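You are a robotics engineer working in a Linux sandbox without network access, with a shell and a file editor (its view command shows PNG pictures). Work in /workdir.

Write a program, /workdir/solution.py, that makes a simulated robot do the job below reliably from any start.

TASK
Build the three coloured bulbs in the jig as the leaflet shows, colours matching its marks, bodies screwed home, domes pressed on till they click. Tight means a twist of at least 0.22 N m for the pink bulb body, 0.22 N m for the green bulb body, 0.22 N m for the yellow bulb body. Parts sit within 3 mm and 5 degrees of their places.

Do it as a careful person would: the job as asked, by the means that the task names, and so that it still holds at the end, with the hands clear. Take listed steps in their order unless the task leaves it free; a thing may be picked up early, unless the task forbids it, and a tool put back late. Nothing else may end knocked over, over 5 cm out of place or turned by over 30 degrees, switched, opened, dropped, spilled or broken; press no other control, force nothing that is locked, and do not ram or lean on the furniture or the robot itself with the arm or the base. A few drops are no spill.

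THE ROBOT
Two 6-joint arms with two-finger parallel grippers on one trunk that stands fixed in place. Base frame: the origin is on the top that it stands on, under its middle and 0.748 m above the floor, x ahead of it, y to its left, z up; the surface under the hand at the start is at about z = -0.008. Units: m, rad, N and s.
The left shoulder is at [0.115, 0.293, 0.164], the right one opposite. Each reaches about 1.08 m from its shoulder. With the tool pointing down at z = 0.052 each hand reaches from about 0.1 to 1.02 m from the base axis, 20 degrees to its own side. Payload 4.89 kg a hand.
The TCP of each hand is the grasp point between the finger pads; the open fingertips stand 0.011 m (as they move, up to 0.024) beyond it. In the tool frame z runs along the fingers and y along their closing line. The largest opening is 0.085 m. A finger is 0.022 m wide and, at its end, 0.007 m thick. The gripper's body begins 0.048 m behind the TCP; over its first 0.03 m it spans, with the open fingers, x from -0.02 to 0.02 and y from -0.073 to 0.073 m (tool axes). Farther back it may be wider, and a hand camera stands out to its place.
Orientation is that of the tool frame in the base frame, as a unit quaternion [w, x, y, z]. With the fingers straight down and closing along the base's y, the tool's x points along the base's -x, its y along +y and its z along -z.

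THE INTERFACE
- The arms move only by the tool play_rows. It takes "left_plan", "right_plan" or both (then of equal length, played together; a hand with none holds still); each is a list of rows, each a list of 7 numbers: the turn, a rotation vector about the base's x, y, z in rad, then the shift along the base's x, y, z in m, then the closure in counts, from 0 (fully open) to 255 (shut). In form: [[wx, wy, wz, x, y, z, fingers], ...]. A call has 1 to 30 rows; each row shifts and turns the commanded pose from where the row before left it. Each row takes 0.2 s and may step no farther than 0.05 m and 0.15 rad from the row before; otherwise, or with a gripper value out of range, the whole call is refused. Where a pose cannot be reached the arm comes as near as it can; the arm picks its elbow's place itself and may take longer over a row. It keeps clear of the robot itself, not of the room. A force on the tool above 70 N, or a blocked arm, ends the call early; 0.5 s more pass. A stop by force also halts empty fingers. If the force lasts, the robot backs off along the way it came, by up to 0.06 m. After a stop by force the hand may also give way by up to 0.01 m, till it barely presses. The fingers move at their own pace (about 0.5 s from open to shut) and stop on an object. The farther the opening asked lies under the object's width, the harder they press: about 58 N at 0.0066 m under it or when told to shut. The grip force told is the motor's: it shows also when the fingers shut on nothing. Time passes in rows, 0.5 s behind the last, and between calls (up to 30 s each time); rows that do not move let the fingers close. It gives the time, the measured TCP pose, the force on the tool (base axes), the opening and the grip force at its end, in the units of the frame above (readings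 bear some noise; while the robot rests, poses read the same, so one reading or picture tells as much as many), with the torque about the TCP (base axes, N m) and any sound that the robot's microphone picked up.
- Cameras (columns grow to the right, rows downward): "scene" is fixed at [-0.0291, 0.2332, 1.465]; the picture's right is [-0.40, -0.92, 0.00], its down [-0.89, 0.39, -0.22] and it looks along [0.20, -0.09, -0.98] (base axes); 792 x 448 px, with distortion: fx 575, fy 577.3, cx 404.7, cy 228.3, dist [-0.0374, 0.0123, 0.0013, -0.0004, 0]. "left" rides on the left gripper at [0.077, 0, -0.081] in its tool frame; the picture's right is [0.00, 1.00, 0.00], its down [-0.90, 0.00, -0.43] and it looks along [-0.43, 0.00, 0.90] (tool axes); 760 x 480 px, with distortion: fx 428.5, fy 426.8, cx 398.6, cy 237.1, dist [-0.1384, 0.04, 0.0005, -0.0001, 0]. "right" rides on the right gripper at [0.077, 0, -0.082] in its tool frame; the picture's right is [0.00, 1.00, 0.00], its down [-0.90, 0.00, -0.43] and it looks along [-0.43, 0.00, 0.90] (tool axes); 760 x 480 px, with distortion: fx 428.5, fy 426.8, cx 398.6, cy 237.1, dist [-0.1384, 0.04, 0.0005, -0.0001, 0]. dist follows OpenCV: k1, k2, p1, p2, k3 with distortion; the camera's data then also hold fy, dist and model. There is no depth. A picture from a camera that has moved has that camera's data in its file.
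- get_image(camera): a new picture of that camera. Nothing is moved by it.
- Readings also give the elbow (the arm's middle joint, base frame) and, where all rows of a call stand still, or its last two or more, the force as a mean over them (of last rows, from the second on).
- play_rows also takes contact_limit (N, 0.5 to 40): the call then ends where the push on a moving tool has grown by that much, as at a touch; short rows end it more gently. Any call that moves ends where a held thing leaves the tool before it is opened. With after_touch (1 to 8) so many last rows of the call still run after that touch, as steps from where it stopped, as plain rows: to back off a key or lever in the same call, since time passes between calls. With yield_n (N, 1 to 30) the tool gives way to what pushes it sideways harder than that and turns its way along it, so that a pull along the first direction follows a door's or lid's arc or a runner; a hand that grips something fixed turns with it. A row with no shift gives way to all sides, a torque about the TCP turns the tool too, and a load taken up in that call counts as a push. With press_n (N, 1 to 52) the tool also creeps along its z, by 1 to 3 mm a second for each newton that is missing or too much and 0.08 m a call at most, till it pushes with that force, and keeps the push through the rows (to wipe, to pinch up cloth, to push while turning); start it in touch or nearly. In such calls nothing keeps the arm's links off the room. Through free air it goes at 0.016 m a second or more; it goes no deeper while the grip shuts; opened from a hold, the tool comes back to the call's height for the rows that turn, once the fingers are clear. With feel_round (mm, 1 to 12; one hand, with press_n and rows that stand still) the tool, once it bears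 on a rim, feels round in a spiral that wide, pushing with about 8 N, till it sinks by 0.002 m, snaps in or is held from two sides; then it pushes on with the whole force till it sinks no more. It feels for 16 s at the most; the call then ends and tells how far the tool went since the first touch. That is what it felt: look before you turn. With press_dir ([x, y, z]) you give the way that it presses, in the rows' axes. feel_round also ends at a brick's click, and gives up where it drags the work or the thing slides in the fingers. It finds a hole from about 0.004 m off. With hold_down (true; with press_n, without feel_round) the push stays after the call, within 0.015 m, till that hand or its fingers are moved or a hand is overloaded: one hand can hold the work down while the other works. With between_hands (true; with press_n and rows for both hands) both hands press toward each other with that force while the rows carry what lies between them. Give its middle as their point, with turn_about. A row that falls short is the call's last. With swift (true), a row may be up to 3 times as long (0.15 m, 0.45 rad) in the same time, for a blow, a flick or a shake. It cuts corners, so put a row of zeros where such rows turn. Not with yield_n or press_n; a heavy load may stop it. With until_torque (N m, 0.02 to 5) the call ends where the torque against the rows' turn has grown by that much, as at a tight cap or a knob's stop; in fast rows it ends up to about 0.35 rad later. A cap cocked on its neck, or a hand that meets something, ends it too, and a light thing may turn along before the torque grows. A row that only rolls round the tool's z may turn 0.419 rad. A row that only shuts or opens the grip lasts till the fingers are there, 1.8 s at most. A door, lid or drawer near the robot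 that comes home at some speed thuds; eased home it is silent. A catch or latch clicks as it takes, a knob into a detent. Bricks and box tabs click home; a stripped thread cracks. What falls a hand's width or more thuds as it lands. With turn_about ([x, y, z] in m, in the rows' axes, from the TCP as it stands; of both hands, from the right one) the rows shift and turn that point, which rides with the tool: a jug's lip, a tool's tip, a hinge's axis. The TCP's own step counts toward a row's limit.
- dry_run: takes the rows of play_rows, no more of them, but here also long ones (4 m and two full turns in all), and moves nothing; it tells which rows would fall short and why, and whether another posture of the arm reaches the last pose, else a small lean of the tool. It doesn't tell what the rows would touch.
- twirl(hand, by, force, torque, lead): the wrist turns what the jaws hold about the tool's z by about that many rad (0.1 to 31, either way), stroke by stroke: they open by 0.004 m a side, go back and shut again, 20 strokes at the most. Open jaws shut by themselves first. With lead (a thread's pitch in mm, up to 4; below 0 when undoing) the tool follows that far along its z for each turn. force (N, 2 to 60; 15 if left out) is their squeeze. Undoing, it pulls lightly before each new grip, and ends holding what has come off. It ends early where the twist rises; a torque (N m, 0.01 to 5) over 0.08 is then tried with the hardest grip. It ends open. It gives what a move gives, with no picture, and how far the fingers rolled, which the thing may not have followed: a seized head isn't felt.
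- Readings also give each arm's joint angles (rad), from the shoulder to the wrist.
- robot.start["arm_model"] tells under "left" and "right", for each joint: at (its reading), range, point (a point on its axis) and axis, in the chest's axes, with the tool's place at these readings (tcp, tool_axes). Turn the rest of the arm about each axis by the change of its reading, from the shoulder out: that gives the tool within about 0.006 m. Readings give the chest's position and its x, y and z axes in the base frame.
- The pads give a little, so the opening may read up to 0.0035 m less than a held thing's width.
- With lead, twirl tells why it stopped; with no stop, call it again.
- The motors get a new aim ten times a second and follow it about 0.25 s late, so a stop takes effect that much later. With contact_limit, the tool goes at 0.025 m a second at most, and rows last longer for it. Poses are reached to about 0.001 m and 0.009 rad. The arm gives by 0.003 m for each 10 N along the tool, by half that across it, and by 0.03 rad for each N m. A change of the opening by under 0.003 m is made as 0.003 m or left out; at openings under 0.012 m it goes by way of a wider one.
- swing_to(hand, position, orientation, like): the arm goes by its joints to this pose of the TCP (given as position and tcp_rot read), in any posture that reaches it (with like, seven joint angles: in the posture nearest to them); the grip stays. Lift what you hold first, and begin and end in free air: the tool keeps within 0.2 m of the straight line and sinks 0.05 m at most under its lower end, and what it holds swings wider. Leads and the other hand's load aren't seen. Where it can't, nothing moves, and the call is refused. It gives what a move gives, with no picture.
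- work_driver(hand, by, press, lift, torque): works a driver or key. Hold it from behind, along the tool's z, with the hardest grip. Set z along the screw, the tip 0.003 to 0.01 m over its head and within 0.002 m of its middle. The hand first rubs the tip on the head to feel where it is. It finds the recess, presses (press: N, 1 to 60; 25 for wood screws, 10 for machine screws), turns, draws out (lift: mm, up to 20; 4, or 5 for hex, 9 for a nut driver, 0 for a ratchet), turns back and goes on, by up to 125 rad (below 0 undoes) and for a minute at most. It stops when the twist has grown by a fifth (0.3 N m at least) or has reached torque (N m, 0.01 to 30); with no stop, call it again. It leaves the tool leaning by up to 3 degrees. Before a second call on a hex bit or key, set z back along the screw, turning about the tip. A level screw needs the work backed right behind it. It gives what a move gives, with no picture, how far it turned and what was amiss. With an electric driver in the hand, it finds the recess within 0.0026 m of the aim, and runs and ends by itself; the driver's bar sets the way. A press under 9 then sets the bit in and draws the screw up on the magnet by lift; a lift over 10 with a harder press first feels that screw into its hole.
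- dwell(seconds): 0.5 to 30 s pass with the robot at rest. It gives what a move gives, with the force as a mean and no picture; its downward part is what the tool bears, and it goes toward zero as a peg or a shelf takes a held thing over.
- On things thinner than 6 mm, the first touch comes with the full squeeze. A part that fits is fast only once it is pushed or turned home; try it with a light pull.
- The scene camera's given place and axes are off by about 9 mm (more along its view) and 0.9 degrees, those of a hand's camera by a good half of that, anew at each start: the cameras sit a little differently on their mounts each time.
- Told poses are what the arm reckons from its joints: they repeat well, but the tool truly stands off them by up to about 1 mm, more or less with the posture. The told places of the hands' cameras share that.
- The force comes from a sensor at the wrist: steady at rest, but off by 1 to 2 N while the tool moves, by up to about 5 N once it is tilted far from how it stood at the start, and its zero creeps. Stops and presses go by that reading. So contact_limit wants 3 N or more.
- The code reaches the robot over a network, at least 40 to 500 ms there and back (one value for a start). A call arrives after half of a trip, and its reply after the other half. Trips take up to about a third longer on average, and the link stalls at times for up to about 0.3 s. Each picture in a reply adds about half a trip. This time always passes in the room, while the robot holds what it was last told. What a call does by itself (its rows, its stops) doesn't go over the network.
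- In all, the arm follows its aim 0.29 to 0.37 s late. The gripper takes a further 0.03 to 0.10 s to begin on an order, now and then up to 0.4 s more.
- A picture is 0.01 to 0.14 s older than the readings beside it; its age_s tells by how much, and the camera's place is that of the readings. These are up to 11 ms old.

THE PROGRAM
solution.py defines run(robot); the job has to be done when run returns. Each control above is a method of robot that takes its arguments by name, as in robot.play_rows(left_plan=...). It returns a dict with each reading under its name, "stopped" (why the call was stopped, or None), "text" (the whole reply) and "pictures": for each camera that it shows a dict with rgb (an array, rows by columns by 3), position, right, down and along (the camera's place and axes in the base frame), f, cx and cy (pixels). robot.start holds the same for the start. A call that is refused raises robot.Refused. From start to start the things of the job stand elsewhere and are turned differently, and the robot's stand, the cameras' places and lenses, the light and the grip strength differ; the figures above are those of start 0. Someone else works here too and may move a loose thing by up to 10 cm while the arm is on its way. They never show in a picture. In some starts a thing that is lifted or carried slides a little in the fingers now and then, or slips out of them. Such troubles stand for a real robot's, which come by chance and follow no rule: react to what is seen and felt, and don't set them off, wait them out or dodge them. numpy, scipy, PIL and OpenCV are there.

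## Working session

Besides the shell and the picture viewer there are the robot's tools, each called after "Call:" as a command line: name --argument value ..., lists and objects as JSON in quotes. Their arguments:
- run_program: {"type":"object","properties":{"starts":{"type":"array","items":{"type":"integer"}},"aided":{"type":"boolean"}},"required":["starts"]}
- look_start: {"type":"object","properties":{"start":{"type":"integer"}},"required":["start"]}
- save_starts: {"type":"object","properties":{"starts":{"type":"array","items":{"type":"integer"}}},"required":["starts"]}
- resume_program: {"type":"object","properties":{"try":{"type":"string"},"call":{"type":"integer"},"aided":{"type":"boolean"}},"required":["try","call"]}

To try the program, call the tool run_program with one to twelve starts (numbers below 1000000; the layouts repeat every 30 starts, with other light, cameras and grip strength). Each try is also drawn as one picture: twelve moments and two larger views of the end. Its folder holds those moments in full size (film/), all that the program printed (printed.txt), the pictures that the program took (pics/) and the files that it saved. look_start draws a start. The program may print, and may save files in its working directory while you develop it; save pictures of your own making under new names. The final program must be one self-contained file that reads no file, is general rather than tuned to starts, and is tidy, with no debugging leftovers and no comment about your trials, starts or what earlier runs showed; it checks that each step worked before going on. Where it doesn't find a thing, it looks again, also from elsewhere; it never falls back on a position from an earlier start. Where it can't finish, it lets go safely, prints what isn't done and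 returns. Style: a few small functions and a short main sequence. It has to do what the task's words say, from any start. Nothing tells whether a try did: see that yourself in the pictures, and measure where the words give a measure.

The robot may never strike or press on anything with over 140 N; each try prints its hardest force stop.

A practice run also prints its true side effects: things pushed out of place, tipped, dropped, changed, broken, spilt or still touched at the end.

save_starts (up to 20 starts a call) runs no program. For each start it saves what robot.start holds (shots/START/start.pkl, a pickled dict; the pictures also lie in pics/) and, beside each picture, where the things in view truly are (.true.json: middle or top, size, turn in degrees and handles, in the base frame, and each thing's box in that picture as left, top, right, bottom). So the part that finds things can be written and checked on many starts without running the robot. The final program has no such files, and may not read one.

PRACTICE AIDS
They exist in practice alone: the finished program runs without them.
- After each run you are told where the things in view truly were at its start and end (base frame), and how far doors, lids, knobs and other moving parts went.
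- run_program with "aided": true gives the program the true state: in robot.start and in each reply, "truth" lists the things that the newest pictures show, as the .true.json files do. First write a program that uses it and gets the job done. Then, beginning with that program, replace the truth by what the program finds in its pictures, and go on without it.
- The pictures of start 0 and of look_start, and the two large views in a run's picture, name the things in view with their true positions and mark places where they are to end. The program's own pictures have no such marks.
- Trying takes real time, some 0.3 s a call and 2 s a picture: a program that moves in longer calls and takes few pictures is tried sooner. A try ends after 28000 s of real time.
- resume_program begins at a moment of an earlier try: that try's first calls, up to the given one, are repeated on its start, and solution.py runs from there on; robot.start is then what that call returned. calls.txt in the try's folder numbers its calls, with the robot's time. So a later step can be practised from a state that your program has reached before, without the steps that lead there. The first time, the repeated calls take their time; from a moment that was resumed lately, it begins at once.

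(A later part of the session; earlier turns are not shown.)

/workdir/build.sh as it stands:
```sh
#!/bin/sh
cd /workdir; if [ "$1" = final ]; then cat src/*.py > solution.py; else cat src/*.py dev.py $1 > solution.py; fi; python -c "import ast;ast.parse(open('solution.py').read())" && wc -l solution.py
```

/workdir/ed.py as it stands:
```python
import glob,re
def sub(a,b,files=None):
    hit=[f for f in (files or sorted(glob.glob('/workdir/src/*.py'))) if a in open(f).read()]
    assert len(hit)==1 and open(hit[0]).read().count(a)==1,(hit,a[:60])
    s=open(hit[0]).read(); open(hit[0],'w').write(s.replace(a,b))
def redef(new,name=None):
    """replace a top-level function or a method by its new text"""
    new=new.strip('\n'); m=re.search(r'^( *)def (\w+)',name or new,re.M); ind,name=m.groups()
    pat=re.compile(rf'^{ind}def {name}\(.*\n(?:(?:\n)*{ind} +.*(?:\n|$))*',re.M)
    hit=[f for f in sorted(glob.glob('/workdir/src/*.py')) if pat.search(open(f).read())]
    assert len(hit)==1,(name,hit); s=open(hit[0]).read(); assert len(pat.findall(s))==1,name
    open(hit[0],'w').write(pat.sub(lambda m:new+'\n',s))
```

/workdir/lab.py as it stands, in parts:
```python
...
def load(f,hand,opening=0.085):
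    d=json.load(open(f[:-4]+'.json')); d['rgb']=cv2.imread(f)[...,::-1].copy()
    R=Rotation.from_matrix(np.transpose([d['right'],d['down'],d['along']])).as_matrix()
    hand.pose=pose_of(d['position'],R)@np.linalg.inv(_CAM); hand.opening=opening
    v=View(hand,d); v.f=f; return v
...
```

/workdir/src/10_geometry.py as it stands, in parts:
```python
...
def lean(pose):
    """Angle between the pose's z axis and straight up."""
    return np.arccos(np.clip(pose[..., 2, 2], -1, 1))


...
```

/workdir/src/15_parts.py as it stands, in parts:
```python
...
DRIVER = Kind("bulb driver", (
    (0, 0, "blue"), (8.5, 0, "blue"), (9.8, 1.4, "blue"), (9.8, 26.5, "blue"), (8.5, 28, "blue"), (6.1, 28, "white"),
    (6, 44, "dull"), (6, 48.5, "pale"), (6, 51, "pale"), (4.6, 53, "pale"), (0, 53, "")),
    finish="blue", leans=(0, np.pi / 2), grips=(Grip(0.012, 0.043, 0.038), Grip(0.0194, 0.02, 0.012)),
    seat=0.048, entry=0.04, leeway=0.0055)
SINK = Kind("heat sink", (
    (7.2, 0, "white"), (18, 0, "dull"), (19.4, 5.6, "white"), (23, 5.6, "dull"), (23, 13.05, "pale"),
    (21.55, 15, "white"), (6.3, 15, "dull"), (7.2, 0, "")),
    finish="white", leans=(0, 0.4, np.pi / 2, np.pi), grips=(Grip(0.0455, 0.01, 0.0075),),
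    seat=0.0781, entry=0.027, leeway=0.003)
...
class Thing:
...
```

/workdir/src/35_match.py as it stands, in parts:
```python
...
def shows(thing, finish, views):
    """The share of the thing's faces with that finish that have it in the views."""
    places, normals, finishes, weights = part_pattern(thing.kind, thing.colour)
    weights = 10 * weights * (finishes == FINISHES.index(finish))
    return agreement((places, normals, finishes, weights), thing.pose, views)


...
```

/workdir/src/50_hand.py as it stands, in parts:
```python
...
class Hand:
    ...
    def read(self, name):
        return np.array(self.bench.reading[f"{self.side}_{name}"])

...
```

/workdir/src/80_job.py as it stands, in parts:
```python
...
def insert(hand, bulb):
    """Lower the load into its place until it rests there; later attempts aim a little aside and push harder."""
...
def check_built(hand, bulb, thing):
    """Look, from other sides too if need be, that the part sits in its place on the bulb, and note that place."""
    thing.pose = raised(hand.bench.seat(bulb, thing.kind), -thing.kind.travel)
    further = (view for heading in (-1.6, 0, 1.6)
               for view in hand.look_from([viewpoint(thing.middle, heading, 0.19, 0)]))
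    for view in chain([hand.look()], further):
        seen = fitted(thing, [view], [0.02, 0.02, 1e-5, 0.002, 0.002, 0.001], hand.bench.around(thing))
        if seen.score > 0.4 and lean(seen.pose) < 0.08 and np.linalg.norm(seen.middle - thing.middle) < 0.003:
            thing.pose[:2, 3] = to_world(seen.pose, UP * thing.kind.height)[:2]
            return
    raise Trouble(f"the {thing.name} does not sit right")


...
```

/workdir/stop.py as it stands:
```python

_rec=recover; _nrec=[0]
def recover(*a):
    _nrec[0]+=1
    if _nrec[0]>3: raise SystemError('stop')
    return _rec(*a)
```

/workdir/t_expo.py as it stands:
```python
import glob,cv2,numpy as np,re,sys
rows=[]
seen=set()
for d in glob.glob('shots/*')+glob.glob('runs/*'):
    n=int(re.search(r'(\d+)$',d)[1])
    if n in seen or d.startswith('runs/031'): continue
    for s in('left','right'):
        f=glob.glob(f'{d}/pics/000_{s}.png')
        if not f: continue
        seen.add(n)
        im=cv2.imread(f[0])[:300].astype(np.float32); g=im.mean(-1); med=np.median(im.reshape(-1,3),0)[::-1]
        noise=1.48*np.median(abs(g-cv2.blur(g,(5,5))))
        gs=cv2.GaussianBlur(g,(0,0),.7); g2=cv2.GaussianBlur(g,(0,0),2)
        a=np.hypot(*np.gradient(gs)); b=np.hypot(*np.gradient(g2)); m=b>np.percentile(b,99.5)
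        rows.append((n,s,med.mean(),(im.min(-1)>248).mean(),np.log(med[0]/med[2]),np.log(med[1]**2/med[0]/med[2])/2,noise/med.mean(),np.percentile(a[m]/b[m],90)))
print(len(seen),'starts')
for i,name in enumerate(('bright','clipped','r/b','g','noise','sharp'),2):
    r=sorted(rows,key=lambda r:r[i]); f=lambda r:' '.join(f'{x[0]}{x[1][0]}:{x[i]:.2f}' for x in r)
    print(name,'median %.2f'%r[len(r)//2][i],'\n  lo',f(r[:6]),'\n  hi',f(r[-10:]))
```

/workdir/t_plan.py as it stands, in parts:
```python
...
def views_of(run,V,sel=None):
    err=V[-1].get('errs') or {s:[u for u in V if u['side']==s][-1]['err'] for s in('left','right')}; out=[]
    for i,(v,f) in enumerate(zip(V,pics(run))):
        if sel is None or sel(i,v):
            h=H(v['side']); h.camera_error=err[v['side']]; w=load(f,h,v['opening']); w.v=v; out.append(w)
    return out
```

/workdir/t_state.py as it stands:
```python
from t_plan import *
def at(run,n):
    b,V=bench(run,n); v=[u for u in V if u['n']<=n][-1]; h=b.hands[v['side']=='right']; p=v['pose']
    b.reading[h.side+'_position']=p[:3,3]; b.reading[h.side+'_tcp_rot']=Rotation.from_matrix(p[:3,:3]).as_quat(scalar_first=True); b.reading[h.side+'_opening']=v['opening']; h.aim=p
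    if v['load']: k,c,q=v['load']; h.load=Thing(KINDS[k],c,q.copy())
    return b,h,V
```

Call:
save_starts --starts '[200,201,202,203,204,205,206,207,208,209,210,211,212,213,214,215,216,217,218,219]'

```text
shots/200: start.pkl, pics/000_scene.true.json, pics/000_right.true.json, pics/000_left.true.json
shots/201: start.pkl, pics/000_scene.true.json, pics/000_right.true.json, pics/000_left.true.json
shots/202: start.pkl, pics/000_scene.true.json, pics/000_right.true.json, pics/000_left.true.json
shots/203: start.pkl, pics/000_scene.true.json, pics/000_right.true.json, pics/000_left.true.json
shots/204: start.pkl, pics/000_scene.true.json, pics/000_right.true.json, pics/000_left.true.json
shots/205: start.pkl, pics/000_scene.true.json, pics/000_right.true.json, pics/000_left.true.json
shots/206: start.pkl, pics/000_scene.true.json, pics/000_right.true.json, pics/000_left.true.json
shots/207: start.pkl, pics/000_scene.true.json, pics/000_right.true.json, pics/000_left.true.json
shots/208: start.pkl, pics/000_scene.true.json, pics/000_right.true.json, pics/000_left.true.json
shots/209: start.pkl, pics/000_scene.true.json, pics/000_right.true.json, pics/000_left.true.json
shots/210: start.pkl, pics/000_scene.true.json, pics/000_right.true.json, pics/000_left.true.json
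shots/211: start.pkl, pics/000_scene.true.json, pics/000_right.true.json, pics/000_left.true.json
shots/212: start.pkl, pics/000_scene.true.json, pics/000_right.true.json, pics/000_left.true.json
shots/213: start.pkl, pics/000_scene.true.json, pics/000_right.true.json, pics/000_left.true.json
shots/214: start.pkl, pics/000_scene.true.json, pics/000_right.true.json, pics/000_left.true.json
shots/215: start.pkl, pics/000_scene.true.json, pics/000_right.true.json, pics/000_left.true.json
shots/216: start.pkl, pics/000_scene.true.json, pics/000_right.true.json, pics/000_left.true.json
shots/217: start.pkl, pics/000_scene.true.json, pics/000_right.true.json, pics/000_left.true.json
shots/218: start.pkl, pics/000_scene.true.json, pics/000_right.true.json, pics/000_left.true.json
shots/219: start.pkl, pics/000_scene.true.json, pics/000_right.true.json, pics/000_left.true.json
```

Call:
save_starts --starts '[220,221,222,223,224,225,226,227,228,229,230,231,232,233,234,235,236,237,238,239]'

```text
shots/220: start.pkl, pics/000_scene.true.json, pics/000_right.true.json, pics/000_left.true.json
shots/221: start.pkl, pics/000_scene.true.json, pics/000_right.true.json, pics/000_left.true.json
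shots/222: start.pkl, pics/000_scene.true.json, pics/000_right.true.json, pics/000_left.true.json
shots/223: start.pkl, pics/000_scene.true.json, pics/000_right.true.json, pics/000_left.true.json
shots/224: start.pkl, pics/000_scene.true.json, pics/000_right.true.json, pics/000_left.true.json
shots/225: start.pkl, pics/000_scene.true.json, pics/000_right.true.json, pics/000_left.true.json
shots/226: start.pkl, pics/000_scene.true.json, pics/000_right.true.json, pics/000_left.true.json
shots/227: start.pkl, pics/000_scene.true.json, pics/000_right.true.json, pics/000_left.true.json
shots/228: start.pkl, pics/000_scene.true.json, pics/000_right.true.json, pics/000_left.true.json
shots/229: start.pkl, pics/000_scene.true.json, pics/000_right.true.json, pics/000_left.true.json
shots/230: start.pkl, pics/000_scene.true.json, pics/000_right.true.json, pics/000_left.true.json
shots/231: start.pkl, pics/000_scene.true.json, pics/000_right.true.json, pics/000_left.true.json
shots/232: start.pkl, pics/000_scene.true.json, pics/000_right.true.json, pics/000_left.true.json
shots/233: start.pkl, pics/000_scene.true.json, pics/000_right.true.json, pics/000_left.true.json
shots/234: start.pkl, pics/000_scene.true.json, pics/000_right.true.json, pics/000_left.true.json
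shots/235: start.pkl, pics/000_scene.true.json, pics/000_right.true.json, pics/000_left.true.json
shots/236: start.pkl, pics/000_scene.true.json, pics/000_right.true.json, pics/000_left.true.json
shots/237: start.pkl, pics/000_scene.true.json, pics/000_right.true.json, pics/000_left.true.json
shots/238: start.pkl, pics/000_scene.true.json, pics/000_right.true.json, pics/000_left.true.json
shots/239: start.pkl, pics/000_scene.true.json, pics/000_right.true.json, pics/000_left.true.json
```

Call:
save_starts --starts '[240,241,242,243,244,245,246,247,248,249,250,251,252,253,254,255,256,257,258,259]'

```text
shots/240: start.pkl, pics/000_scene.true.json, pics/000_right.true.json, pics/000_left.true.json
shots/241: start.pkl, pics/000_scene.true.json, pics/000_right.true.json, pics/000_left.true.json
shots/242: start.pkl, pics/000_scene.true.json, pics/000_right.true.json, pics/000_left.true.json
shots/243: start.pkl, pics/000_scene.true.json, pics/000_right.true.json, pics/000_left.true.json
shots/244: start.pkl, pics/000_scene.true.json, pics/000_right.true.json, pics/000_left.true.json
shots/245: start.pkl, pics/000_scene.true.json, pics/000_right.true.json, pics/000_left.true.json
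shots/246: start.pkl, pics/000_scene.true.json, pics/000_right.true.json, pics/000_left.true.json
shots/247: start.pkl, pics/000_scene.true.json, pics/000_right.true.json, pics/000_left.true.json
shots/248: start.pkl, pics/000_scene.true.json, pics/000_right.true.json, pics/000_left.true.json
shots/249: start.pkl, pics/000_scene.true.json, pics/000_right.true.json, pics/000_left.true.json
shots/250: start.pkl, pics/000_scene.true.json, pics/000_right.true.json, pics/000_left.true.json
shots/251: start.pkl, pics/000_scene.true.json, pics/000_right.true.json, pics/000_left.true.json
shots/252: start.pkl, pics/000_scene.true.json, pics/000_right.true.json, pics/000_left.true.json
shots/253: start.pkl, pics/000_scene.true.json, pics/000_right.true.json, pics/000_left.true.json
shots/254: start.pkl, pics/000_scene.true.json, pics/000_right.true.json, pics/000_left.true.json
shots/255: start.pkl, pics/000_scene.true.json, pics/000_right.true.json, pics/000_left.true.json
shots/256: start.pkl, pics/000_scene.true.json, pics/000_right.true.json, pics/000_left.true.json
shots/257: start.pkl, pics/000_scene.true.json, pics/000_right.true.json, pics/000_left.true.json
shots/258: start.pkl, pics/000_scene.true.json, pics/000_right.true.json, pics/000_left.true.json
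shots/259: start.pkl, pics/000_scene.true.json, pics/000_right.true.json, pics/000_left.true.json
```

Call:
save_starts --starts '[260,261,262,263,264,265,266,267,268,269,270,271,272,273,274,275,276,277,278,279]'

```text
shots/260: start.pkl, pics/000_scene.true.json, pics/000_right.true.json, pics/000_left.true.json
shots/261: start.pkl, pics/000_scene.true.json, pics/000_right.true.json, pics/000_left.true.json
shots/262: start.pkl, pics/000_scene.true.json, pics/000_right.true.json, pics/000_left.true.json
shots/263: start.pkl, pics/000_scene.true.json, pics/000_right.true.json, pics/000_left.true.json
shots/264: start.pkl, pics/000_scene.true.json, pics/000_right.true.json, pics/000_left.true.json
shots/265: start.pkl, pics/000_scene.true.json, pics/000_right.true.json, pics/000_left.true.json
shots/266: start.pkl, pics/000_scene.true.json, pics/000_right.true.json, pics/000_left.true.json
shots/267: start.pkl, pics/000_scene.true.json, pics/000_right.true.json, pics/000_left.true.json
shots/268: start.pkl, pics/000_scene.true.json, pics/000_right.true.json, pics/000_left.true.json
shots/269: start.pkl, pics/000_scene.true.json, pics/000_right.true.json, pics/000_left.true.json
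shots/270: start.pkl, pics/000_scene.true.json, pics/000_right.true.json, pics/000_left.true.json
shots/271: start.pkl, pics/000_scene.true.json, pics/000_right.true.json, pics/000_left.true.json
shots/272: start.pkl, pics/000_scene.true.json, pics/000_right.true.json, pics/000_left.true.json
shots/273: start.pkl, pics/000_scene.true.json, pics/000_right.true.json, pics/000_left.true.json
shots/274: start.pkl, pics/000_scene.true.json, pics/000_right.true.json, pics/000_left.true.json
shots/275: start.pkl, pics/000_scene.true.json, pics/000_right.true.json, pics/000_left.true.json
shots/276: start.pkl, pics/000_scene.true.json, pics/000_right.true.json, pics/000_left.true.json
shots/277: start.pkl, pics/000_scene.true.json, pics/000_right.true.json, pics/000_left.true.json
shots/278: start.pkl, pics/000_scene.true.json, pics/000_right.true.json, pics/000_left.true.json
shots/279: start.pkl, pics/000_scene.true.json, pics/000_right.true.json, pics/000_left.true.json
```

Call:
save_starts --starts '[280,281,282,283,284,285,286,287,288,289,290,291,292,293,294,295,296,297,298,299]'

```text
shots/280: start.pkl, pics/000_scene.true.json, pics/000_right.true.json, pics/000_left.true.json
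shots/281: start.pkl, pics/000_scene.true.json, pics/000_right.true.json, pics/000_left.true.json
shots/282: start.pkl, pics/000_scene.true.json, pics/000_right.true.json, pics/000_left.true.json
shots/283: start.pkl, pics/000_scene.true.json, pics/000_right.true.json, pics/000_left.true.json
shots/284: start.pkl, pics/000_scene.true.json, pics/000_right.true.json, pics/000_left.true.json
shots/285: start.pkl, pics/000_scene.true.json, pics/000_right.true.json, pics/000_left.true.json
shots/286: start.pkl, pics/000_scene.true.json, pics/000_right.true.json, pics/000_left.true.json
shots/287: start.pkl, pics/000_scene.true.json, pics/000_right.true.json, pics/000_left.true.json
shots/288: start.pkl, pics/000_scene.true.json, pics/000_right.true.json, pics/000_left.true.json
shots/289: start.pkl, pics/000_scene.true.json, pics/000_right.true.json, pics/000_left.true.json
shots/290: start.pkl, pics/000_scene.true.json, pics/000_right.true.json, pics/000_left.true.json
shots/291: start.pkl, pics/000_scene.true.json, pics/000_right.true.json, pics/000_left.true.json
shots/292: start.pkl, pics/000_scene.true.json, pics/000_right.true.json, pics/000_left.true.json
shots/293: start.pkl, pics/000_scene.true.json, pics/000_right.true.json, pics/000_left.true.json
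shots/294: start.pkl, pics/000_scene.true.json, pics/000_right.true.json, pics/000_left.true.json
shots/295: start.pkl, pics/000_scene.true.json, pics/000_right.true.json, pics/000_left.true.json
shots/296: start.pkl, pics/000_scene.true.json, pics/000_right.true.json, pics/000_left.true.json
shots/297: start.pkl, pics/000_scene.true.json, pics/000_right.true.json, pics/000_left.true.json
shots/298: start.pkl, pics/000_scene.true.json, pics/000_right.true.json, pics/000_left.true.json
shots/299: start.pkl, pics/000_scene.true.json, pics/000_right.true.json, pics/000_left.true.json
```

Call:
save_starts --starts '[300,301,302,303,304,305,306,307,308,309,310,311,312,313,314,315,316,317,318,319]'

```text
shots/300: start.pkl, pics/000_scene.true.json, pics/000_right.true.json, pics/000_left.true.json
shots/301: start.pkl, pics/000_scene.true.json, pics/000_right.true.json, pics/000_left.true.json
shots/302: start.pkl, pics/000_scene.true.json, pics/000_right.true.json, pics/000_left.true.json
shots/303: start.pkl, pics/000_scene.true.json, pics/000_right.true.json, pics/000_left.true.json
shots/304: start.pkl, pics/000_scene.true.json, pics/000_right.true.json, pics/000_left.true.json
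shots/305: start.pkl, pics/000_scene.true.json, pics/000_right.true.json, pics/000_left.true.json
shots/306: start.pkl, pics/000_scene.true.json, pics/000_right.true.json, pics/000_left.true.json
shots/307: start.pkl, pics/000_scene.true.json, pics/000_right.true.json, pics/000_left.true.json
shots/308: start.pkl, pics/000_scene.true.json, pics/000_right.true.json, pics/000_left.true.json
shots/309: start.pkl, pics/000_scene.true.json, pics/000_right.true.json, pics/000_left.true.json
shots/310: start.pkl, pics/000_scene.true.json, pics/000_right.true.json, pics/000_left.true.json
shots/311: start.pkl, pics/000_scene.true.json, pics/000_right.true.json, pics/000_left.true.json
shots/312: start.pkl, pics/000_scene.true.json, pics/000_right.true.json, pics/000_left.true.json
shots/313: start.pkl, pics/000_scene.true.json, pics/000_right.true.json, pics/000_left.true.json
shots/314: start.pkl, pics/000_scene.true.json, pics/000_right.true.json, pics/000_left.true.json
shots/315: start.pkl, pics/000_scene.true.json, pics/000_right.true.json, pics/000_left.true.json
shots/316: start.pkl, pics/000_scene.true.json, pics/000_right.true.json, pics/000_left.true.json
shots/317: start.pkl, pics/000_scene.true.json, pics/000_right.true.json, pics/000_left.true.json
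shots/318: start.pkl, pics/000_scene.true.json, pics/000_right.true.json, pics/000_left.true.json
shots/319: start.pkl, pics/000_scene.true.json, pics/000_right.true.json, pics/000_left.true.json
```

```bash
cd /workdir && python - < t_expo.py; ls -d runs/*start58 runs/*start46 runs/*start39 runs/*start12 runs/*start5
```

```text
204 starts
bright median 78.00 
  lo 286r:43.67 46r:48.00 39r:48.33 257r:51.00 224r:51.00 205r:52.67 
  hi 42l:111.33 296l:112.33 276l:112.67 318l:114.00 34l:117.67 282l:119.33 291r:121.67 281l:144.67 58l:166.33 121l:192.00
clipped median 0.00 
  lo 3l:0.00 3r:0.00 256l:0.00 256r:0.00 248l:0.00 248r:0.00 
  hi 282l:0.01 239l:0.01 312l:0.01 235l:0.01 250l:0.01 2l:0.02 49l:0.02 281l:0.02 318l:0.02 121l:0.06
r/b median 0.05 
  lo 5r:-0.21 307l:-0.16 43l:-0.13 242l:-0.12 27r:-0.12 314r:-0.12 
  hi 68l:0.21 54r:0.21 212r:0.21 317r:0.21 303r:0.21 56r:0.21 301l:0.22 287r:0.26 275r:0.27 12r:0.29
g median -0.01 
  lo 267r:-0.10 247l:-0.10 249r:-0.09 41r:-0.09 265r:-0.09 224r:-0.09 
  hi 308l:0.07 315l:0.07 303l:0.08 23l:0.08 18r:0.08 246r:0.08 2l:0.08 56l:0.09 5r:0.09 13r:0.10
noise median 0.02 
  lo 312l:0.01 282l:0.01 235l:0.01 244r:0.01 126l:0.01 228l:0.01 
  hi 248l:0.04 123l:0.04 302r:0.04 227l:0.04 246r:0.04 123r:0.04 266r:0.04 212r:0.04 243r:0.04 46r:0.05
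sharp median 2.10 
  lo 247l:1.67 205l:1.68 40l:1.70 266r:1.70 0r:1.71 60l:1.72 
  hi 208r:2.48 264r:2.49 24r:2.50 222r:2.51 317r:2.52 274l:2.54 4l:2.55 293l:2.57 209l:2.58 291r:2.59
runs/012_start5
runs/015_start5
runs/019_start46
runs/021_start46
runs/022_start58
runs/023_start39
runs/027_start39ls: cannot access 'runs/*start12': No such file or directory
```

```bash
cd /workdir && cat state.py | head -30; cat > tmp/x.py <<'E'
import sys; sys.path.insert(0,'/workdir')
from t_state import *
import re
for run in ['033_start121','022_start58','021_start46']+[os.path.basename(d) for d in sorted(glob.glob('runs/02[89]*'))]:
    L=open(f'runs/{run}/log.txt').read(); V=pickle.load(open(f'runs/{run}/views.pkl','rb')); out=[]
    for kind in('bulb driver','heat sink'):
        for n,sc in re.findall(rf'c(\d+) fitted check_built {kind} sc (\S+)',L)[:4]:
            n=int(n); w=views_of(run,V,lambda i,v:v['n']==n)[0]
            later=[u for u in V if u['n']>n][0]
            ds=[Thing(DRIVER,'',p) for k,c,p in later['things'] if k=='bulb driver' and p[2,3]>.02]
            d=min(ds,key=lambda d:np.linalg.norm(d.middle-w.v['pose'][:3,3]))
            out.append(f"{shows(d,'blue',[w]):.2f}")
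        out.append('|')
    print(run,*out)
E
python - < tmp/x.py
```

```text
"""offline: rebuild a Bench from views.pkl"""
KINDS={k.name:k for k in STAGES}
def restore(b,V,n):
    V=[v for v in V if v['n']<=n]; v=dict(V[-1]); v.update(v.get('last',{}) if n>v['n'] else {})
    b.table,b.fixed,b.headroom=v['table'],list(v['fixed']),0.001
    if b.fixed[0][1][0]==0.168:
        S=turn("y", -np.arctan2(0.265, 0.193)); L=b.fixed[0][0]@np.linalg.inv(pose_of(S@[0.164,0,-0.08],S))
        b.fixed[0]=(L@LEAFLET[1][0][0],LEAFLET[1][0][1]); b.fixed+=walls(L[0,3]+.22)
    for h in b.hands: h.camera_error=v['errs'][h.side] if 'errs' in v else [u for u in V if u['side']==h.side][-1]['err']
    jig=b.fixed[1][0]; b.bulbs={c:[Thing(SOCKET,'',jig@s)] for c,s in zip(COLOURS,SOCKETS)}; b.loose=[]
    for k,c,p in sorted(v['things'],key=lambda t:STAGES.index(KINDS[t[0]])):
        t=Thing(KINDS[k],c,p); on=[u for u in b.bulbs.values() if np.linalg.norm((u[0].middle-t.middle)[:2])<.004]
        (on[0] if on else b.loose).append(t)
_restore=restore
def restore(b,V,n):
    _restore(b,V,n)
    for v in V:
        if v['n']<=n:
            for _,_,p in v['things']: b.extent=np.maximum(b.extent,FAR_CORNERS[:,:3,0]@p[:3,3])
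033_start121 0.31 0.28 0.26 | 0.00 0.00 0.00 0.00 |
022_start58 0.25 0.29 0.23 | 0.00 0.00 0.00 |
021_start46 0.25 0.26 0.29 | 0.00 0.00 0.00 |
028_start34 0.28 0.26 0.28 | 0.00 0.00 0.00 |
028_start36 0.23 0.25 0.24 | 0.00 0.00 0.00 |
028_start41 0.31 0.26 0.26 | 0.00 0.00 0.00 |
028_start45 0.27 0.25 0.19 | 0.00 0.00 0.00 |
028_start50 0.24 0.33 0.29 | 0.00 0.00 0.00 |
028_start53 0.28 0.28 0.30 | 0.00 0.00 0.00 |
028_start54 0.25 0.30 0.17 | 0.00 0.00 0.00 |
028_start61 0.29 0.28 0.28 | 0.00 0.00 0.00 |
029_start32 0.22 0.34 0.27 | 0.00 0.00 0.00 |
029_start37 0.28 0.31 0.29 | 0.00 0.00 0.00 |
029_start45 0.27 0.26 0.20 | 0.00 0.00 0.00 |
029_start47 0.30 0.26 0.29 | 0.00 0.00 0.00 |
029_start62 0.22 0.29 0.28 | 0.00 0.00 0.00 |
029_start69 0.27 0.26 0.27 | 0.00 0.00 0.00 |
029_start70 0.32 0.27 0.29 | 0.00 0.00 0.00 |
029_start75 0.27 0.27 0.25 | 0.00 0.00 0.00 |
```

```bash
cd /workdir && cat > tmp/x.py <<'E'
import sys; sys.path.insert(0,'/workdir')
from ed import *
sub('''        if seen.score > 0.4 and lean(seen.pose) < 0.08 and np.linalg.norm(seen.middle - thing.middle) < 0.003:
''','''        # A heat sink is white on white and may show no edges, but it hides the driver's blue.
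        there = seen.score > 0.4 or (thing.kind is SINK and shows(bulb[-1], "blue", [view]) < 0.03)
        if there and lean(seen.pose) < 0.08 and np.linalg.norm(seen.middle - thing.middle) < 0.003:
''')
E
python - < tmp/x.py; sed -i 's/>3/>8/' stop.py; ./build.sh stop.py; cat stats.py
```

```text
1656 solution.py
import re,sys,glob,collections,numpy as np
D=collections.defaultdict(list)
for f in sorted(sum([glob.glob(f'runs/{a}*/log.txt') for a in sys.argv[1:]],[])):
    L=open(f).read(); run=f.split('/')[1].split('start')[1]
    for who,name,sc in re.findall(r'fitted (confirm|seat_of|check_built) (?:pink |green |yellow )?(.*?) sc ([\d.]+)',L): D[who+' '+name].append((float(sc),run))
    for name,sc in re.findall(r'c\d+ check_load (?:pink |green |yellow )?(.*?) sc \S+ \S+ (\S+)',L): D['load '+name].append((float(sc),run))
    for name,rest in re.findall(r'find_parts \w* (.*?) (\[.*)',L): D['find '+name]+=[(float(s),run) for s in re.findall(r'sc ([\d.]+)',rest)]
    for t in re.findall(r'screw_home T \[ *\S+ +\S+ +([\d.-]+)',L): D['torque'].append((float(t),run))
    for part in L.split('====')[1:]:
        n=part.count('seat_of')
        if n>1: print(run,part[:22],n,'attempts',re.findall(r'feel True off \[.*?, .*?, (.*?)\]',part))
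for k,v in sorted(D.items()): v.sort(); print(k,len(v),v[:3],v[len(v)//2][0],v[-1][0])
```

Call:
run_program --starts '[121,281,291,286,12,247,243,266]' --aided true

```text
start 121: the program ran to its end; ended at 1293 s after 1139 calls; force stops 0; side effects: none; picture: runs/040_start121/film.png
truly, at the start (base frame, m): bulb driver middle [0.531, 0.182, 0.023], turned -2.0 degrees; heat sink middle [0.216, 0.163, 0.004], turned -90.0 degrees; pink light disc middle [0.219, -0.051, 0.003], turned 107.0 degrees; bulb driver middle [0.447, 0.191, 0.023], turned 24.0 degrees; heat sink middle [0.259, 0.255, 0.004], turned -59.0 degrees; green light disc middle [0.476, -0.217, 0.003], turned -22.0 degrees; bulb driver middle [0.165, 0.089, 0.023], turned -64.0 degrees; heat sink middle [0.528, 0.118, 0.004], turned -40.0 degrees; yellow light disc middle [0.169, -0.356, 0.003], turned -44.0 degrees; pink bulb body middle [0.362, 0.189, 0.028], turned 6.0 degrees; pink bulb dome middle [0.589, -0.288, 0.018], turned -21.0 degrees; green bulb body middle [0.133, -0.009, 0.028], turned -127.0 degrees; green bulb dome middle [0.389, -0.202, 0.018], turned -99.0 degrees; yellow bulb body middle [0.476, -0.026, 0.028], turned -61.0 degrees; yellow bulb dome middle [0.322, -0.442, 0.018], turned -16.0 degrees; leaflet middle [0.704, 0.035, 0.13], turned -84.0 degrees
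truly, at the end (base frame, m): pink bulb body middle [0.314, 0.099, 0.05], turned 171.0 degrees; pink bulb dome middle [0.314, 0.099, 0.102], turned 25.0 degrees; yellow bulb body middle [0.31, -0.101, 0.05], turned 119.0 degrees; yellow bulb dome middle [0.357, -0.392, 0.018], turned -23.0 degrees; flex spool middle [0.731, -0.58, 0.027], turned -49.0 degrees
Trying again: the yellow bulb dome is not where it was.
Giving up the yellow bulb: the left arm finds no clear way.
The pink bulb is built.
The green bulb is built.
Not done: the yellow bulb lacks bulb dome.
END leaflet moved 0.0 [5, 5, 4] cpu 191 wall 1373 MB 247

start 281: the program ran to its end; ended at 1385 s after 1118 calls; force stops 0; side effects: none; picture: runs/040_start281/film.png
truly, at the start (base frame, m): bulb driver middle [0.26, 0.266, 0.026], turned 137.0 degrees; heat sink middle [0.533, 0.109, 0.007], turned 94.0 degrees; bulb driver middle [0.262, 0.59, 0.026], turned 133.0 degrees; heat sink middle [0.477, 0.262, 0.007], turned 103.0 degrees; bulb driver middle [0.392, 0.318, 0.026], turned -60.0 degrees; heat sink middle [0.4, 0.434, 0.007], turned 67.0 degrees; pink bulb body middle [0.374, 0.161, 0.024], turned 84.0 degrees; pink bulb dome middle [0.451, -0.132, 0.02], turned 122.0 degrees; green bulb body middle [0.45, -0.28, 0.03], turned 64.0 degrees; green bulb dome middle [0.183, -0.292, 0.02], turned 137.0 degrees; yellow bulb body middle [0.226, 0.196, 0.03], turned -149.0 degrees; yellow bulb dome middle [0.282, -0.16, 0.02], turned 42.0 degrees; leaflet middle [0.685, 0.012, 0.132], turned -97.0 degrees
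truly, at the end (base frame, m): bulb driver middle [0.284, 0.015, 0.074], turned 15.0 degrees; heat sink middle [0.284, 0.015, 0.085], turned -8.0 degrees; yellow light disc middle [0.284, 0.015, 0.098], turned -91.0 degrees; pink bulb body middle [0.331, 0.21, 0.052], turned -126.0 degrees; pink bulb dome middle [0.331, 0.21, 0.105], turned 166.0 degrees; green bulb body middle [0.308, 0.113, 0.052], turned -71.0 degrees; green bulb dome middle [0.308, 0.113, 0.105], turned -143.0 degrees; yellow bulb body middle [0.284, 0.015, 0.052], turned 16.0 degrees; yellow bulb dome middle [0.284, 0.015, 0.105], turned 58.0 degrees
The pink bulb is built.
The green bulb is built.
The yellow bulb is built.
END leaflet moved 0.0 [5, 5, 5] cpu 132 wall 1387 MB 279

start 291: the program ran to its end; ended at 1401 s after 1219 calls; force stops 0; side effects: none; picture: runs/040_start291/film.png
truly, at the start (base frame, m): bulb driver middle [0.164, -0.088, 0.022], turned -180.0 degrees; heat sink middle [0.228, 0.254, 0.003], turned 162.0 degrees; pink light disc middle [0.189, -0.151, 0.002], turned 166.0 degrees; bulb driver middle [0.514, -0.001, 0.022], turned 42.0 degrees; heat sink middle [0.36, 0.237, 0.003], turned -160.0 degrees; green light disc middle [0.087, -0.227, 0.002], turned -128.0 degrees; bulb driver middle [0.355, -0.011, 0.022], turned 137.0 degrees; heat sink middle [0.114, -0.036, 0.003], turned 162.0 degrees; yellow light disc middle [0.385, -0.339, 0.002], turned -158.0 degrees; pink bulb body middle [0.341, 0.073, 0.027], turned -151.0 degrees; pink bulb dome middle [0.391, -0.5, 0.017], turned 113.0 degrees; green bulb body middle [0.212, -0.467, 0.027], turned -128.0 degrees; green bulb dome middle [0.3, -0.381, 0.017], turned 84.0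 degrees; yellow bulb body middle [0.473, -0.072, 0.027], turned -13.0 degrees; yellow bulb dome middle [0.206, -0.34, 0.017], turned 103.0 degrees; leaflet middle [0.597, -0.274, 0.128], turned -100.0 degrees
truly, at the end (base frame, m): green bulb body middle [0.264, -0.118, 0.049], turned 101.0 degrees; green bulb dome middle [0.264, -0.118, 0.101], turned 84.0 degrees; yellow bulb body middle [0.244, -0.216, 0.049], turned 152.0 degrees; yellow bulb dome middle [0.244, -0.216, 0.101], turned -166.0 degrees
Trying again: the yellow light disc is not where it was.
The pink bulb is built.
The green bulb is built.
The yellow bulb is built.
END leaflet moved 0.0 [5, 5, 5] cpu 76 wall 1305 MB 233

start 286: the program ran to its end; ended at 1552 s after 1162 calls; force stops 0; side effects: none; picture: runs/040_start286/film.png
truly, at the start (base frame, m): bulb driver middle [0.233, 0.003, 0.02], turned -14.0 degrees; heat sink middle [0.263, 0.194, 0.001], turned -91.0 degrees; pink light disc middle [0.045, -0.264, 0.0], turned -128.0 degrees; bulb driver middle [0.398, 0.235, 0.02], turned -113.0 degrees; heat sink middle [0.475, 0.073, 0.001], turned 162.0 degrees; green light disc middle [0.188, -0.168, 0.0], turned 172.0 degrees; bulb driver middle [0.548, 0.228, 0.02], turned -23.0 degrees; heat sink middle [0.503, 0.154, 0.001], turned -157.0 degrees; yellow light disc middle [0.209, -0.47, 0.0], turned 144.0 degrees; pink bulb body middle [0.409, -0.312, 0.025], turned 164.0 degrees; pink bulb dome middle [0.32, -0.316, 0.015], turned -101.0 degrees; green bulb body middle [0.346, -0.199, 0.025], turned 110.0 degrees; green bulb dome middle [0.329, -0.493, 0.015], turned 40.0 degrees; yellow bulb body middle [0.15, -0.045, 0.025], turned -1.0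 degrees; yellow bulb dome middle [0.219, -0.261, 0.015], turned -33.0 degrees; leaflet middle [0.653, -0.173, 0.126], turned -85.0 degrees
truly, at the end (base frame, m): pink bulb body middle [0.309, 0.024, 0.047], turned 29.0 degrees; pink bulb dome middle [0.309, 0.024, 0.099], turned -57.0 degrees; green bulb body middle [0.299, -0.076, 0.047], turned -41.0 degrees; green bulb dome middle [0.299, -0.076, 0.099], turned 115.0 degrees; yellow bulb body middle [0.289, -0.175, 0.047], turned 163.0 degrees; yellow bulb dome middle [0.289, -0.175, 0.099], turned -107.0 degrees
The pink bulb is built.
The green bulb is built.
The yellow bulb is built.
END leaflet moved 0.0 [5, 5, 5] cpu 65 wall 1451 MB 246

start 12: the program ran to its end; ended at 1396 s after 1245 calls; force stops 0; side effects: none; picture: runs/040_start12/film.png
truly, at the start (base frame, m): bulb driver middle [0.426, 0.206, 0.02], turned 33.0 degrees; heat sink middle [0.627, 0.208, 0.001], turned -156.0 degrees; pink light disc middle [0.172, -0.202, 0.0], turned -58.0 degrees; bulb driver middle [0.499, 0.068, 0.02], turned 159.0 degrees; heat sink middle [0.285, 0.425, 0.001], turned -117.0 degrees; green light disc middle [0.27, -0.159, 0.0], turned -61.0 degrees; bulb driver middle [0.125, 0.189, 0.02], turned -173.0 degrees; heat sink middle [0.413, 0.337, 0.001], turned -65.0 degrees; pink bulb body middle [0.178, 0.123, 0.025], turned -150.0 degrees; pink bulb dome middle [0.095, -0.118, 0.015], turned -29.0 degrees; green bulb body middle [0.381, -0.149, 0.025], turned 26.0 degrees; green bulb dome middle [0.108, -0.288, 0.015], turned -18.0 degrees; yellow bulb body middle [0.315, 0.304, 0.025], turned -51.0 degrees; yellow bulb dome middle [0.165, 0.003, 0.015], turned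 153.0 degrees; leaflet middle [0.639, -0.073, 0.126], turned -100.0 degrees
truly, at the end (base frame, m): pink bulb body middle [0.316, 0.159, 0.047], turned 45.0 degrees; pink bulb dome middle [0.316, 0.159, 0.099], turned -29.0 degrees; green bulb body middle [0.295, 0.061, 0.047], turned -124.0 degrees; green bulb dome middle [0.295, 0.061, 0.099], turned 30.0 degrees; yellow bulb body middle [0.274, -0.037, 0.047], turned 84.0 degrees; yellow bulb dome middle [0.274, -0.037, 0.099], turned 168.0 degrees
Trying again: the heat sink does not go in.
The pink bulb is built.
The green bulb is built.
The yellow bulb is built.
END leaflet moved 0.0 [5, 5, 5] cpu 144 wall 1464 MB 234

start 247: the program ran to its end; ended at 1425 s after 1183 calls; force stops 0; side effects: none; picture: runs/040_start247/film.png
truly, at the start (base frame, m): bulb driver middle [0.025, 0.277, 0.019], turned -12.0 degrees; heat sink middle [0.446, 0.287, 0.0], turned 27.0 degrees; pink light disc middle [0.432, -0.136, -0.002], turned 96.0 degrees; bulb driver middle [0.332, 0.378, 0.019], turned 81.0 degrees; heat sink middle [0.176, 0.375, 0.0], turned 11.0 degrees; green light disc middle [0.124, -0.103, -0.002], turned -57.0 degrees; bulb driver middle [0.351, 0.493, 0.019], turned -139.0 degrees; heat sink middle [0.453, 0.061, 0.0], turned 157.0 degrees; yellow light disc middle [0.447, -0.243, -0.002], turned -147.0 degrees; pink bulb body middle [0.111, -0.007, 0.023], turned -125.0 degrees; pink bulb dome middle [0.278, -0.168, 0.013], turned -174.0 degrees; green bulb body middle [0.317, -0.274, 0.023], turned 2.0 degrees; green bulb dome middle [0.186, -0.207, 0.013], turned 29.0 degrees; yellow bulb body middle [0.149, 0.179, 0.023], turned 17.0 degrees;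 yellow bulb dome middle [0.28, -0.418, 0.013], turned 19.0 degrees; leaflet middle [0.636, -0.007, 0.125], turned -78.0 degrees
truly, at the end (base frame, m): pink bulb body middle [0.258, 0.179, 0.045], turned 176.0 degrees; pink bulb dome middle [0.258, 0.179, 0.098], turned -144.0 degrees; green bulb body middle [0.261, 0.079, 0.045], turned -119.0 degrees; green bulb dome middle [0.261, 0.079, 0.098], turned 59.0 degrees; yellow bulb body middle [0.264, -0.021, 0.045], turned -162.0 degrees; yellow bulb dome middle [0.264, -0.021, 0.098], turned 34.0 degrees
The pink bulb is built.
The green bulb is built.
The yellow bulb is built.
END leaflet moved 0.0 [5, 5, 5] cpu 130 wall 1428 MB 234

start 243: the program ran to its end; ended at 1288 s after 1089 calls; force stops 0; side effects: none; picture: runs/040_start243/film.png
truly, at the start (base frame, m): bulb driver middle [0.304, 0.41, 0.024], turned 115.0 degrees; heat sink middle [0.345, 0.312, 0.005], turned 15.0 degrees; bulb driver middle [0.203, 0.042, 0.024], turned -57.0 degrees; heat sink middle [0.221, 0.281, 0.005], turned 17.0 degrees; green light disc middle [0.467, -0.094, 0.003], turned -64.0 degrees; bulb driver middle [0.285, 0.354, 0.024], turned 84.0 degrees; heat sink middle [0.476, 0.209, 0.005], turned -40.0 degrees; yellow light disc middle [0.349, -0.146, 0.003], turned 89.0 degrees; pink bulb body middle [0.148, 0.119, 0.028], turned 174.0 degrees; green bulb body middle [0.176, -0.051, 0.028], turned -163.0 degrees; green bulb dome middle [0.592, -0.241, 0.018], turned 106.0 degrees; yellow bulb body middle [0.132, 0.277, 0.028], turned -89.0 degrees; yellow bulb dome middle [0.194, -0.167, 0.018], turned -6.0 degrees; leaflet middle [0.689, 0.138, 0.13], turned -85.0 degrees
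truly, at the end (base frame, m): bulb driver middle [0.322, -0.033, 0.072], turned -5.0 degrees; heat sink middle [0.322, -0.033, 0.083], turned -30.0 degrees; pink light disc middle [0.288, 0.164, 0.096], turned 58.0 degrees; bulb driver middle [0.288, 0.164, 0.072], turned -42.0 degrees; heat sink middle [0.289, 0.164, 0.083], turned 17.0 degrees; bulb driver middle [0.306, 0.065, 0.072], turned -21.0 degrees; heat sink middle [0.305, 0.065, 0.083], turned -70.0 degrees; pink bulb body middle [0.289, 0.164, 0.05], turned 9.0 degrees; pink bulb dome middle [0.289, 0.164, 0.102], turned -139.0 degrees; green bulb body middle [0.305, 0.065, 0.05], turned 50.0 degrees; green bulb dome middle [0.305, 0.065, 0.102], turned 151.0 degrees; yellow bulb body middle [0.322, -0.033, 0.05], turned 46.0 degrees; yellow bulb dome middle [0.322, -0.033, 0.102], turned 8.0 degrees
Trying again: the green bulb body is not where it was.
The pink bulb is built.
The green bulb is built.
The yellow bulb is built.
END leaflet moved 0.0 [5, 5, 5] cpu 73 wall 1170 MB 234

start 266: the program ran to its end; ended at 1604 s after 1271 calls; force stops 0; side effects: none; picture: runs/040_start266/film.png
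truly, at the start (base frame, m): bulb driver middle [0.229, 0.135, 0.022], turned 90.0 degrees; heat sink middle [0.308, 0.323, 0.003], turned -97.0 degrees; pink light disc middle [0.307, -0.346, 0.001], turned -78.0 degrees; heat sink middle [0.49, 0.258, 0.003], turned 100.0 degrees; green light disc middle [0.137, 0.134, 0.001], turned 39.0 degrees; heat sink middle [0.098, 0.245, 0.003], turned -133.0 degrees; yellow light disc middle [0.02, -0.249, 0.001], turned -155.0 degrees; pink bulb body middle [0.25, 0.065, 0.026], turned -20.0 degrees; pink bulb dome middle [0.466, -0.126, 0.016], turned 44.0 degrees; green bulb body middle [0.228, -0.247, 0.026], turned 141.0 degrees; green bulb dome middle [0.154, 0.003, 0.016], turned 50.0 degrees; yellow bulb body middle [0.351, -0.126, 0.026], turned 83.0 degrees; yellow bulb dome middle [0.344, -0.449, 0.016], turned 10.0 degrees; leaflet middle [0.652, -0.078, 0.128], turned -99.0 degrees
truly, at the end (base frame, m): heat sink middle [0.295, -0.064, 0.081], turned 167.0 degrees; yellow light disc middle [0.294, -0.064, 0.094], turned -125.0 degrees; pink bulb body middle [0.316, 0.135, 0.048], turned 175.0 degrees; pink bulb dome middle [0.316, 0.135, 0.101], turned 103.0 degrees; green bulb body middle [0.305, 0.035, 0.048], turned 37.0 degrees; green bulb dome middle [0.305, 0.035, 0.101], turned 140.0 degrees; yellow bulb body middle [0.294, -0.064, 0.048], turned -81.0 degrees; yellow bulb dome middle [0.294, -0.064, 0.101], turned 86.0 degrees
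Trying again: the heat sink is not where it was.
The pink bulb is built.
The green bulb is built.
The yellow bulb is built.
END leaflet moved 0.0 [5, 5, 5] cpu 133 wall 1558 MB 243
```

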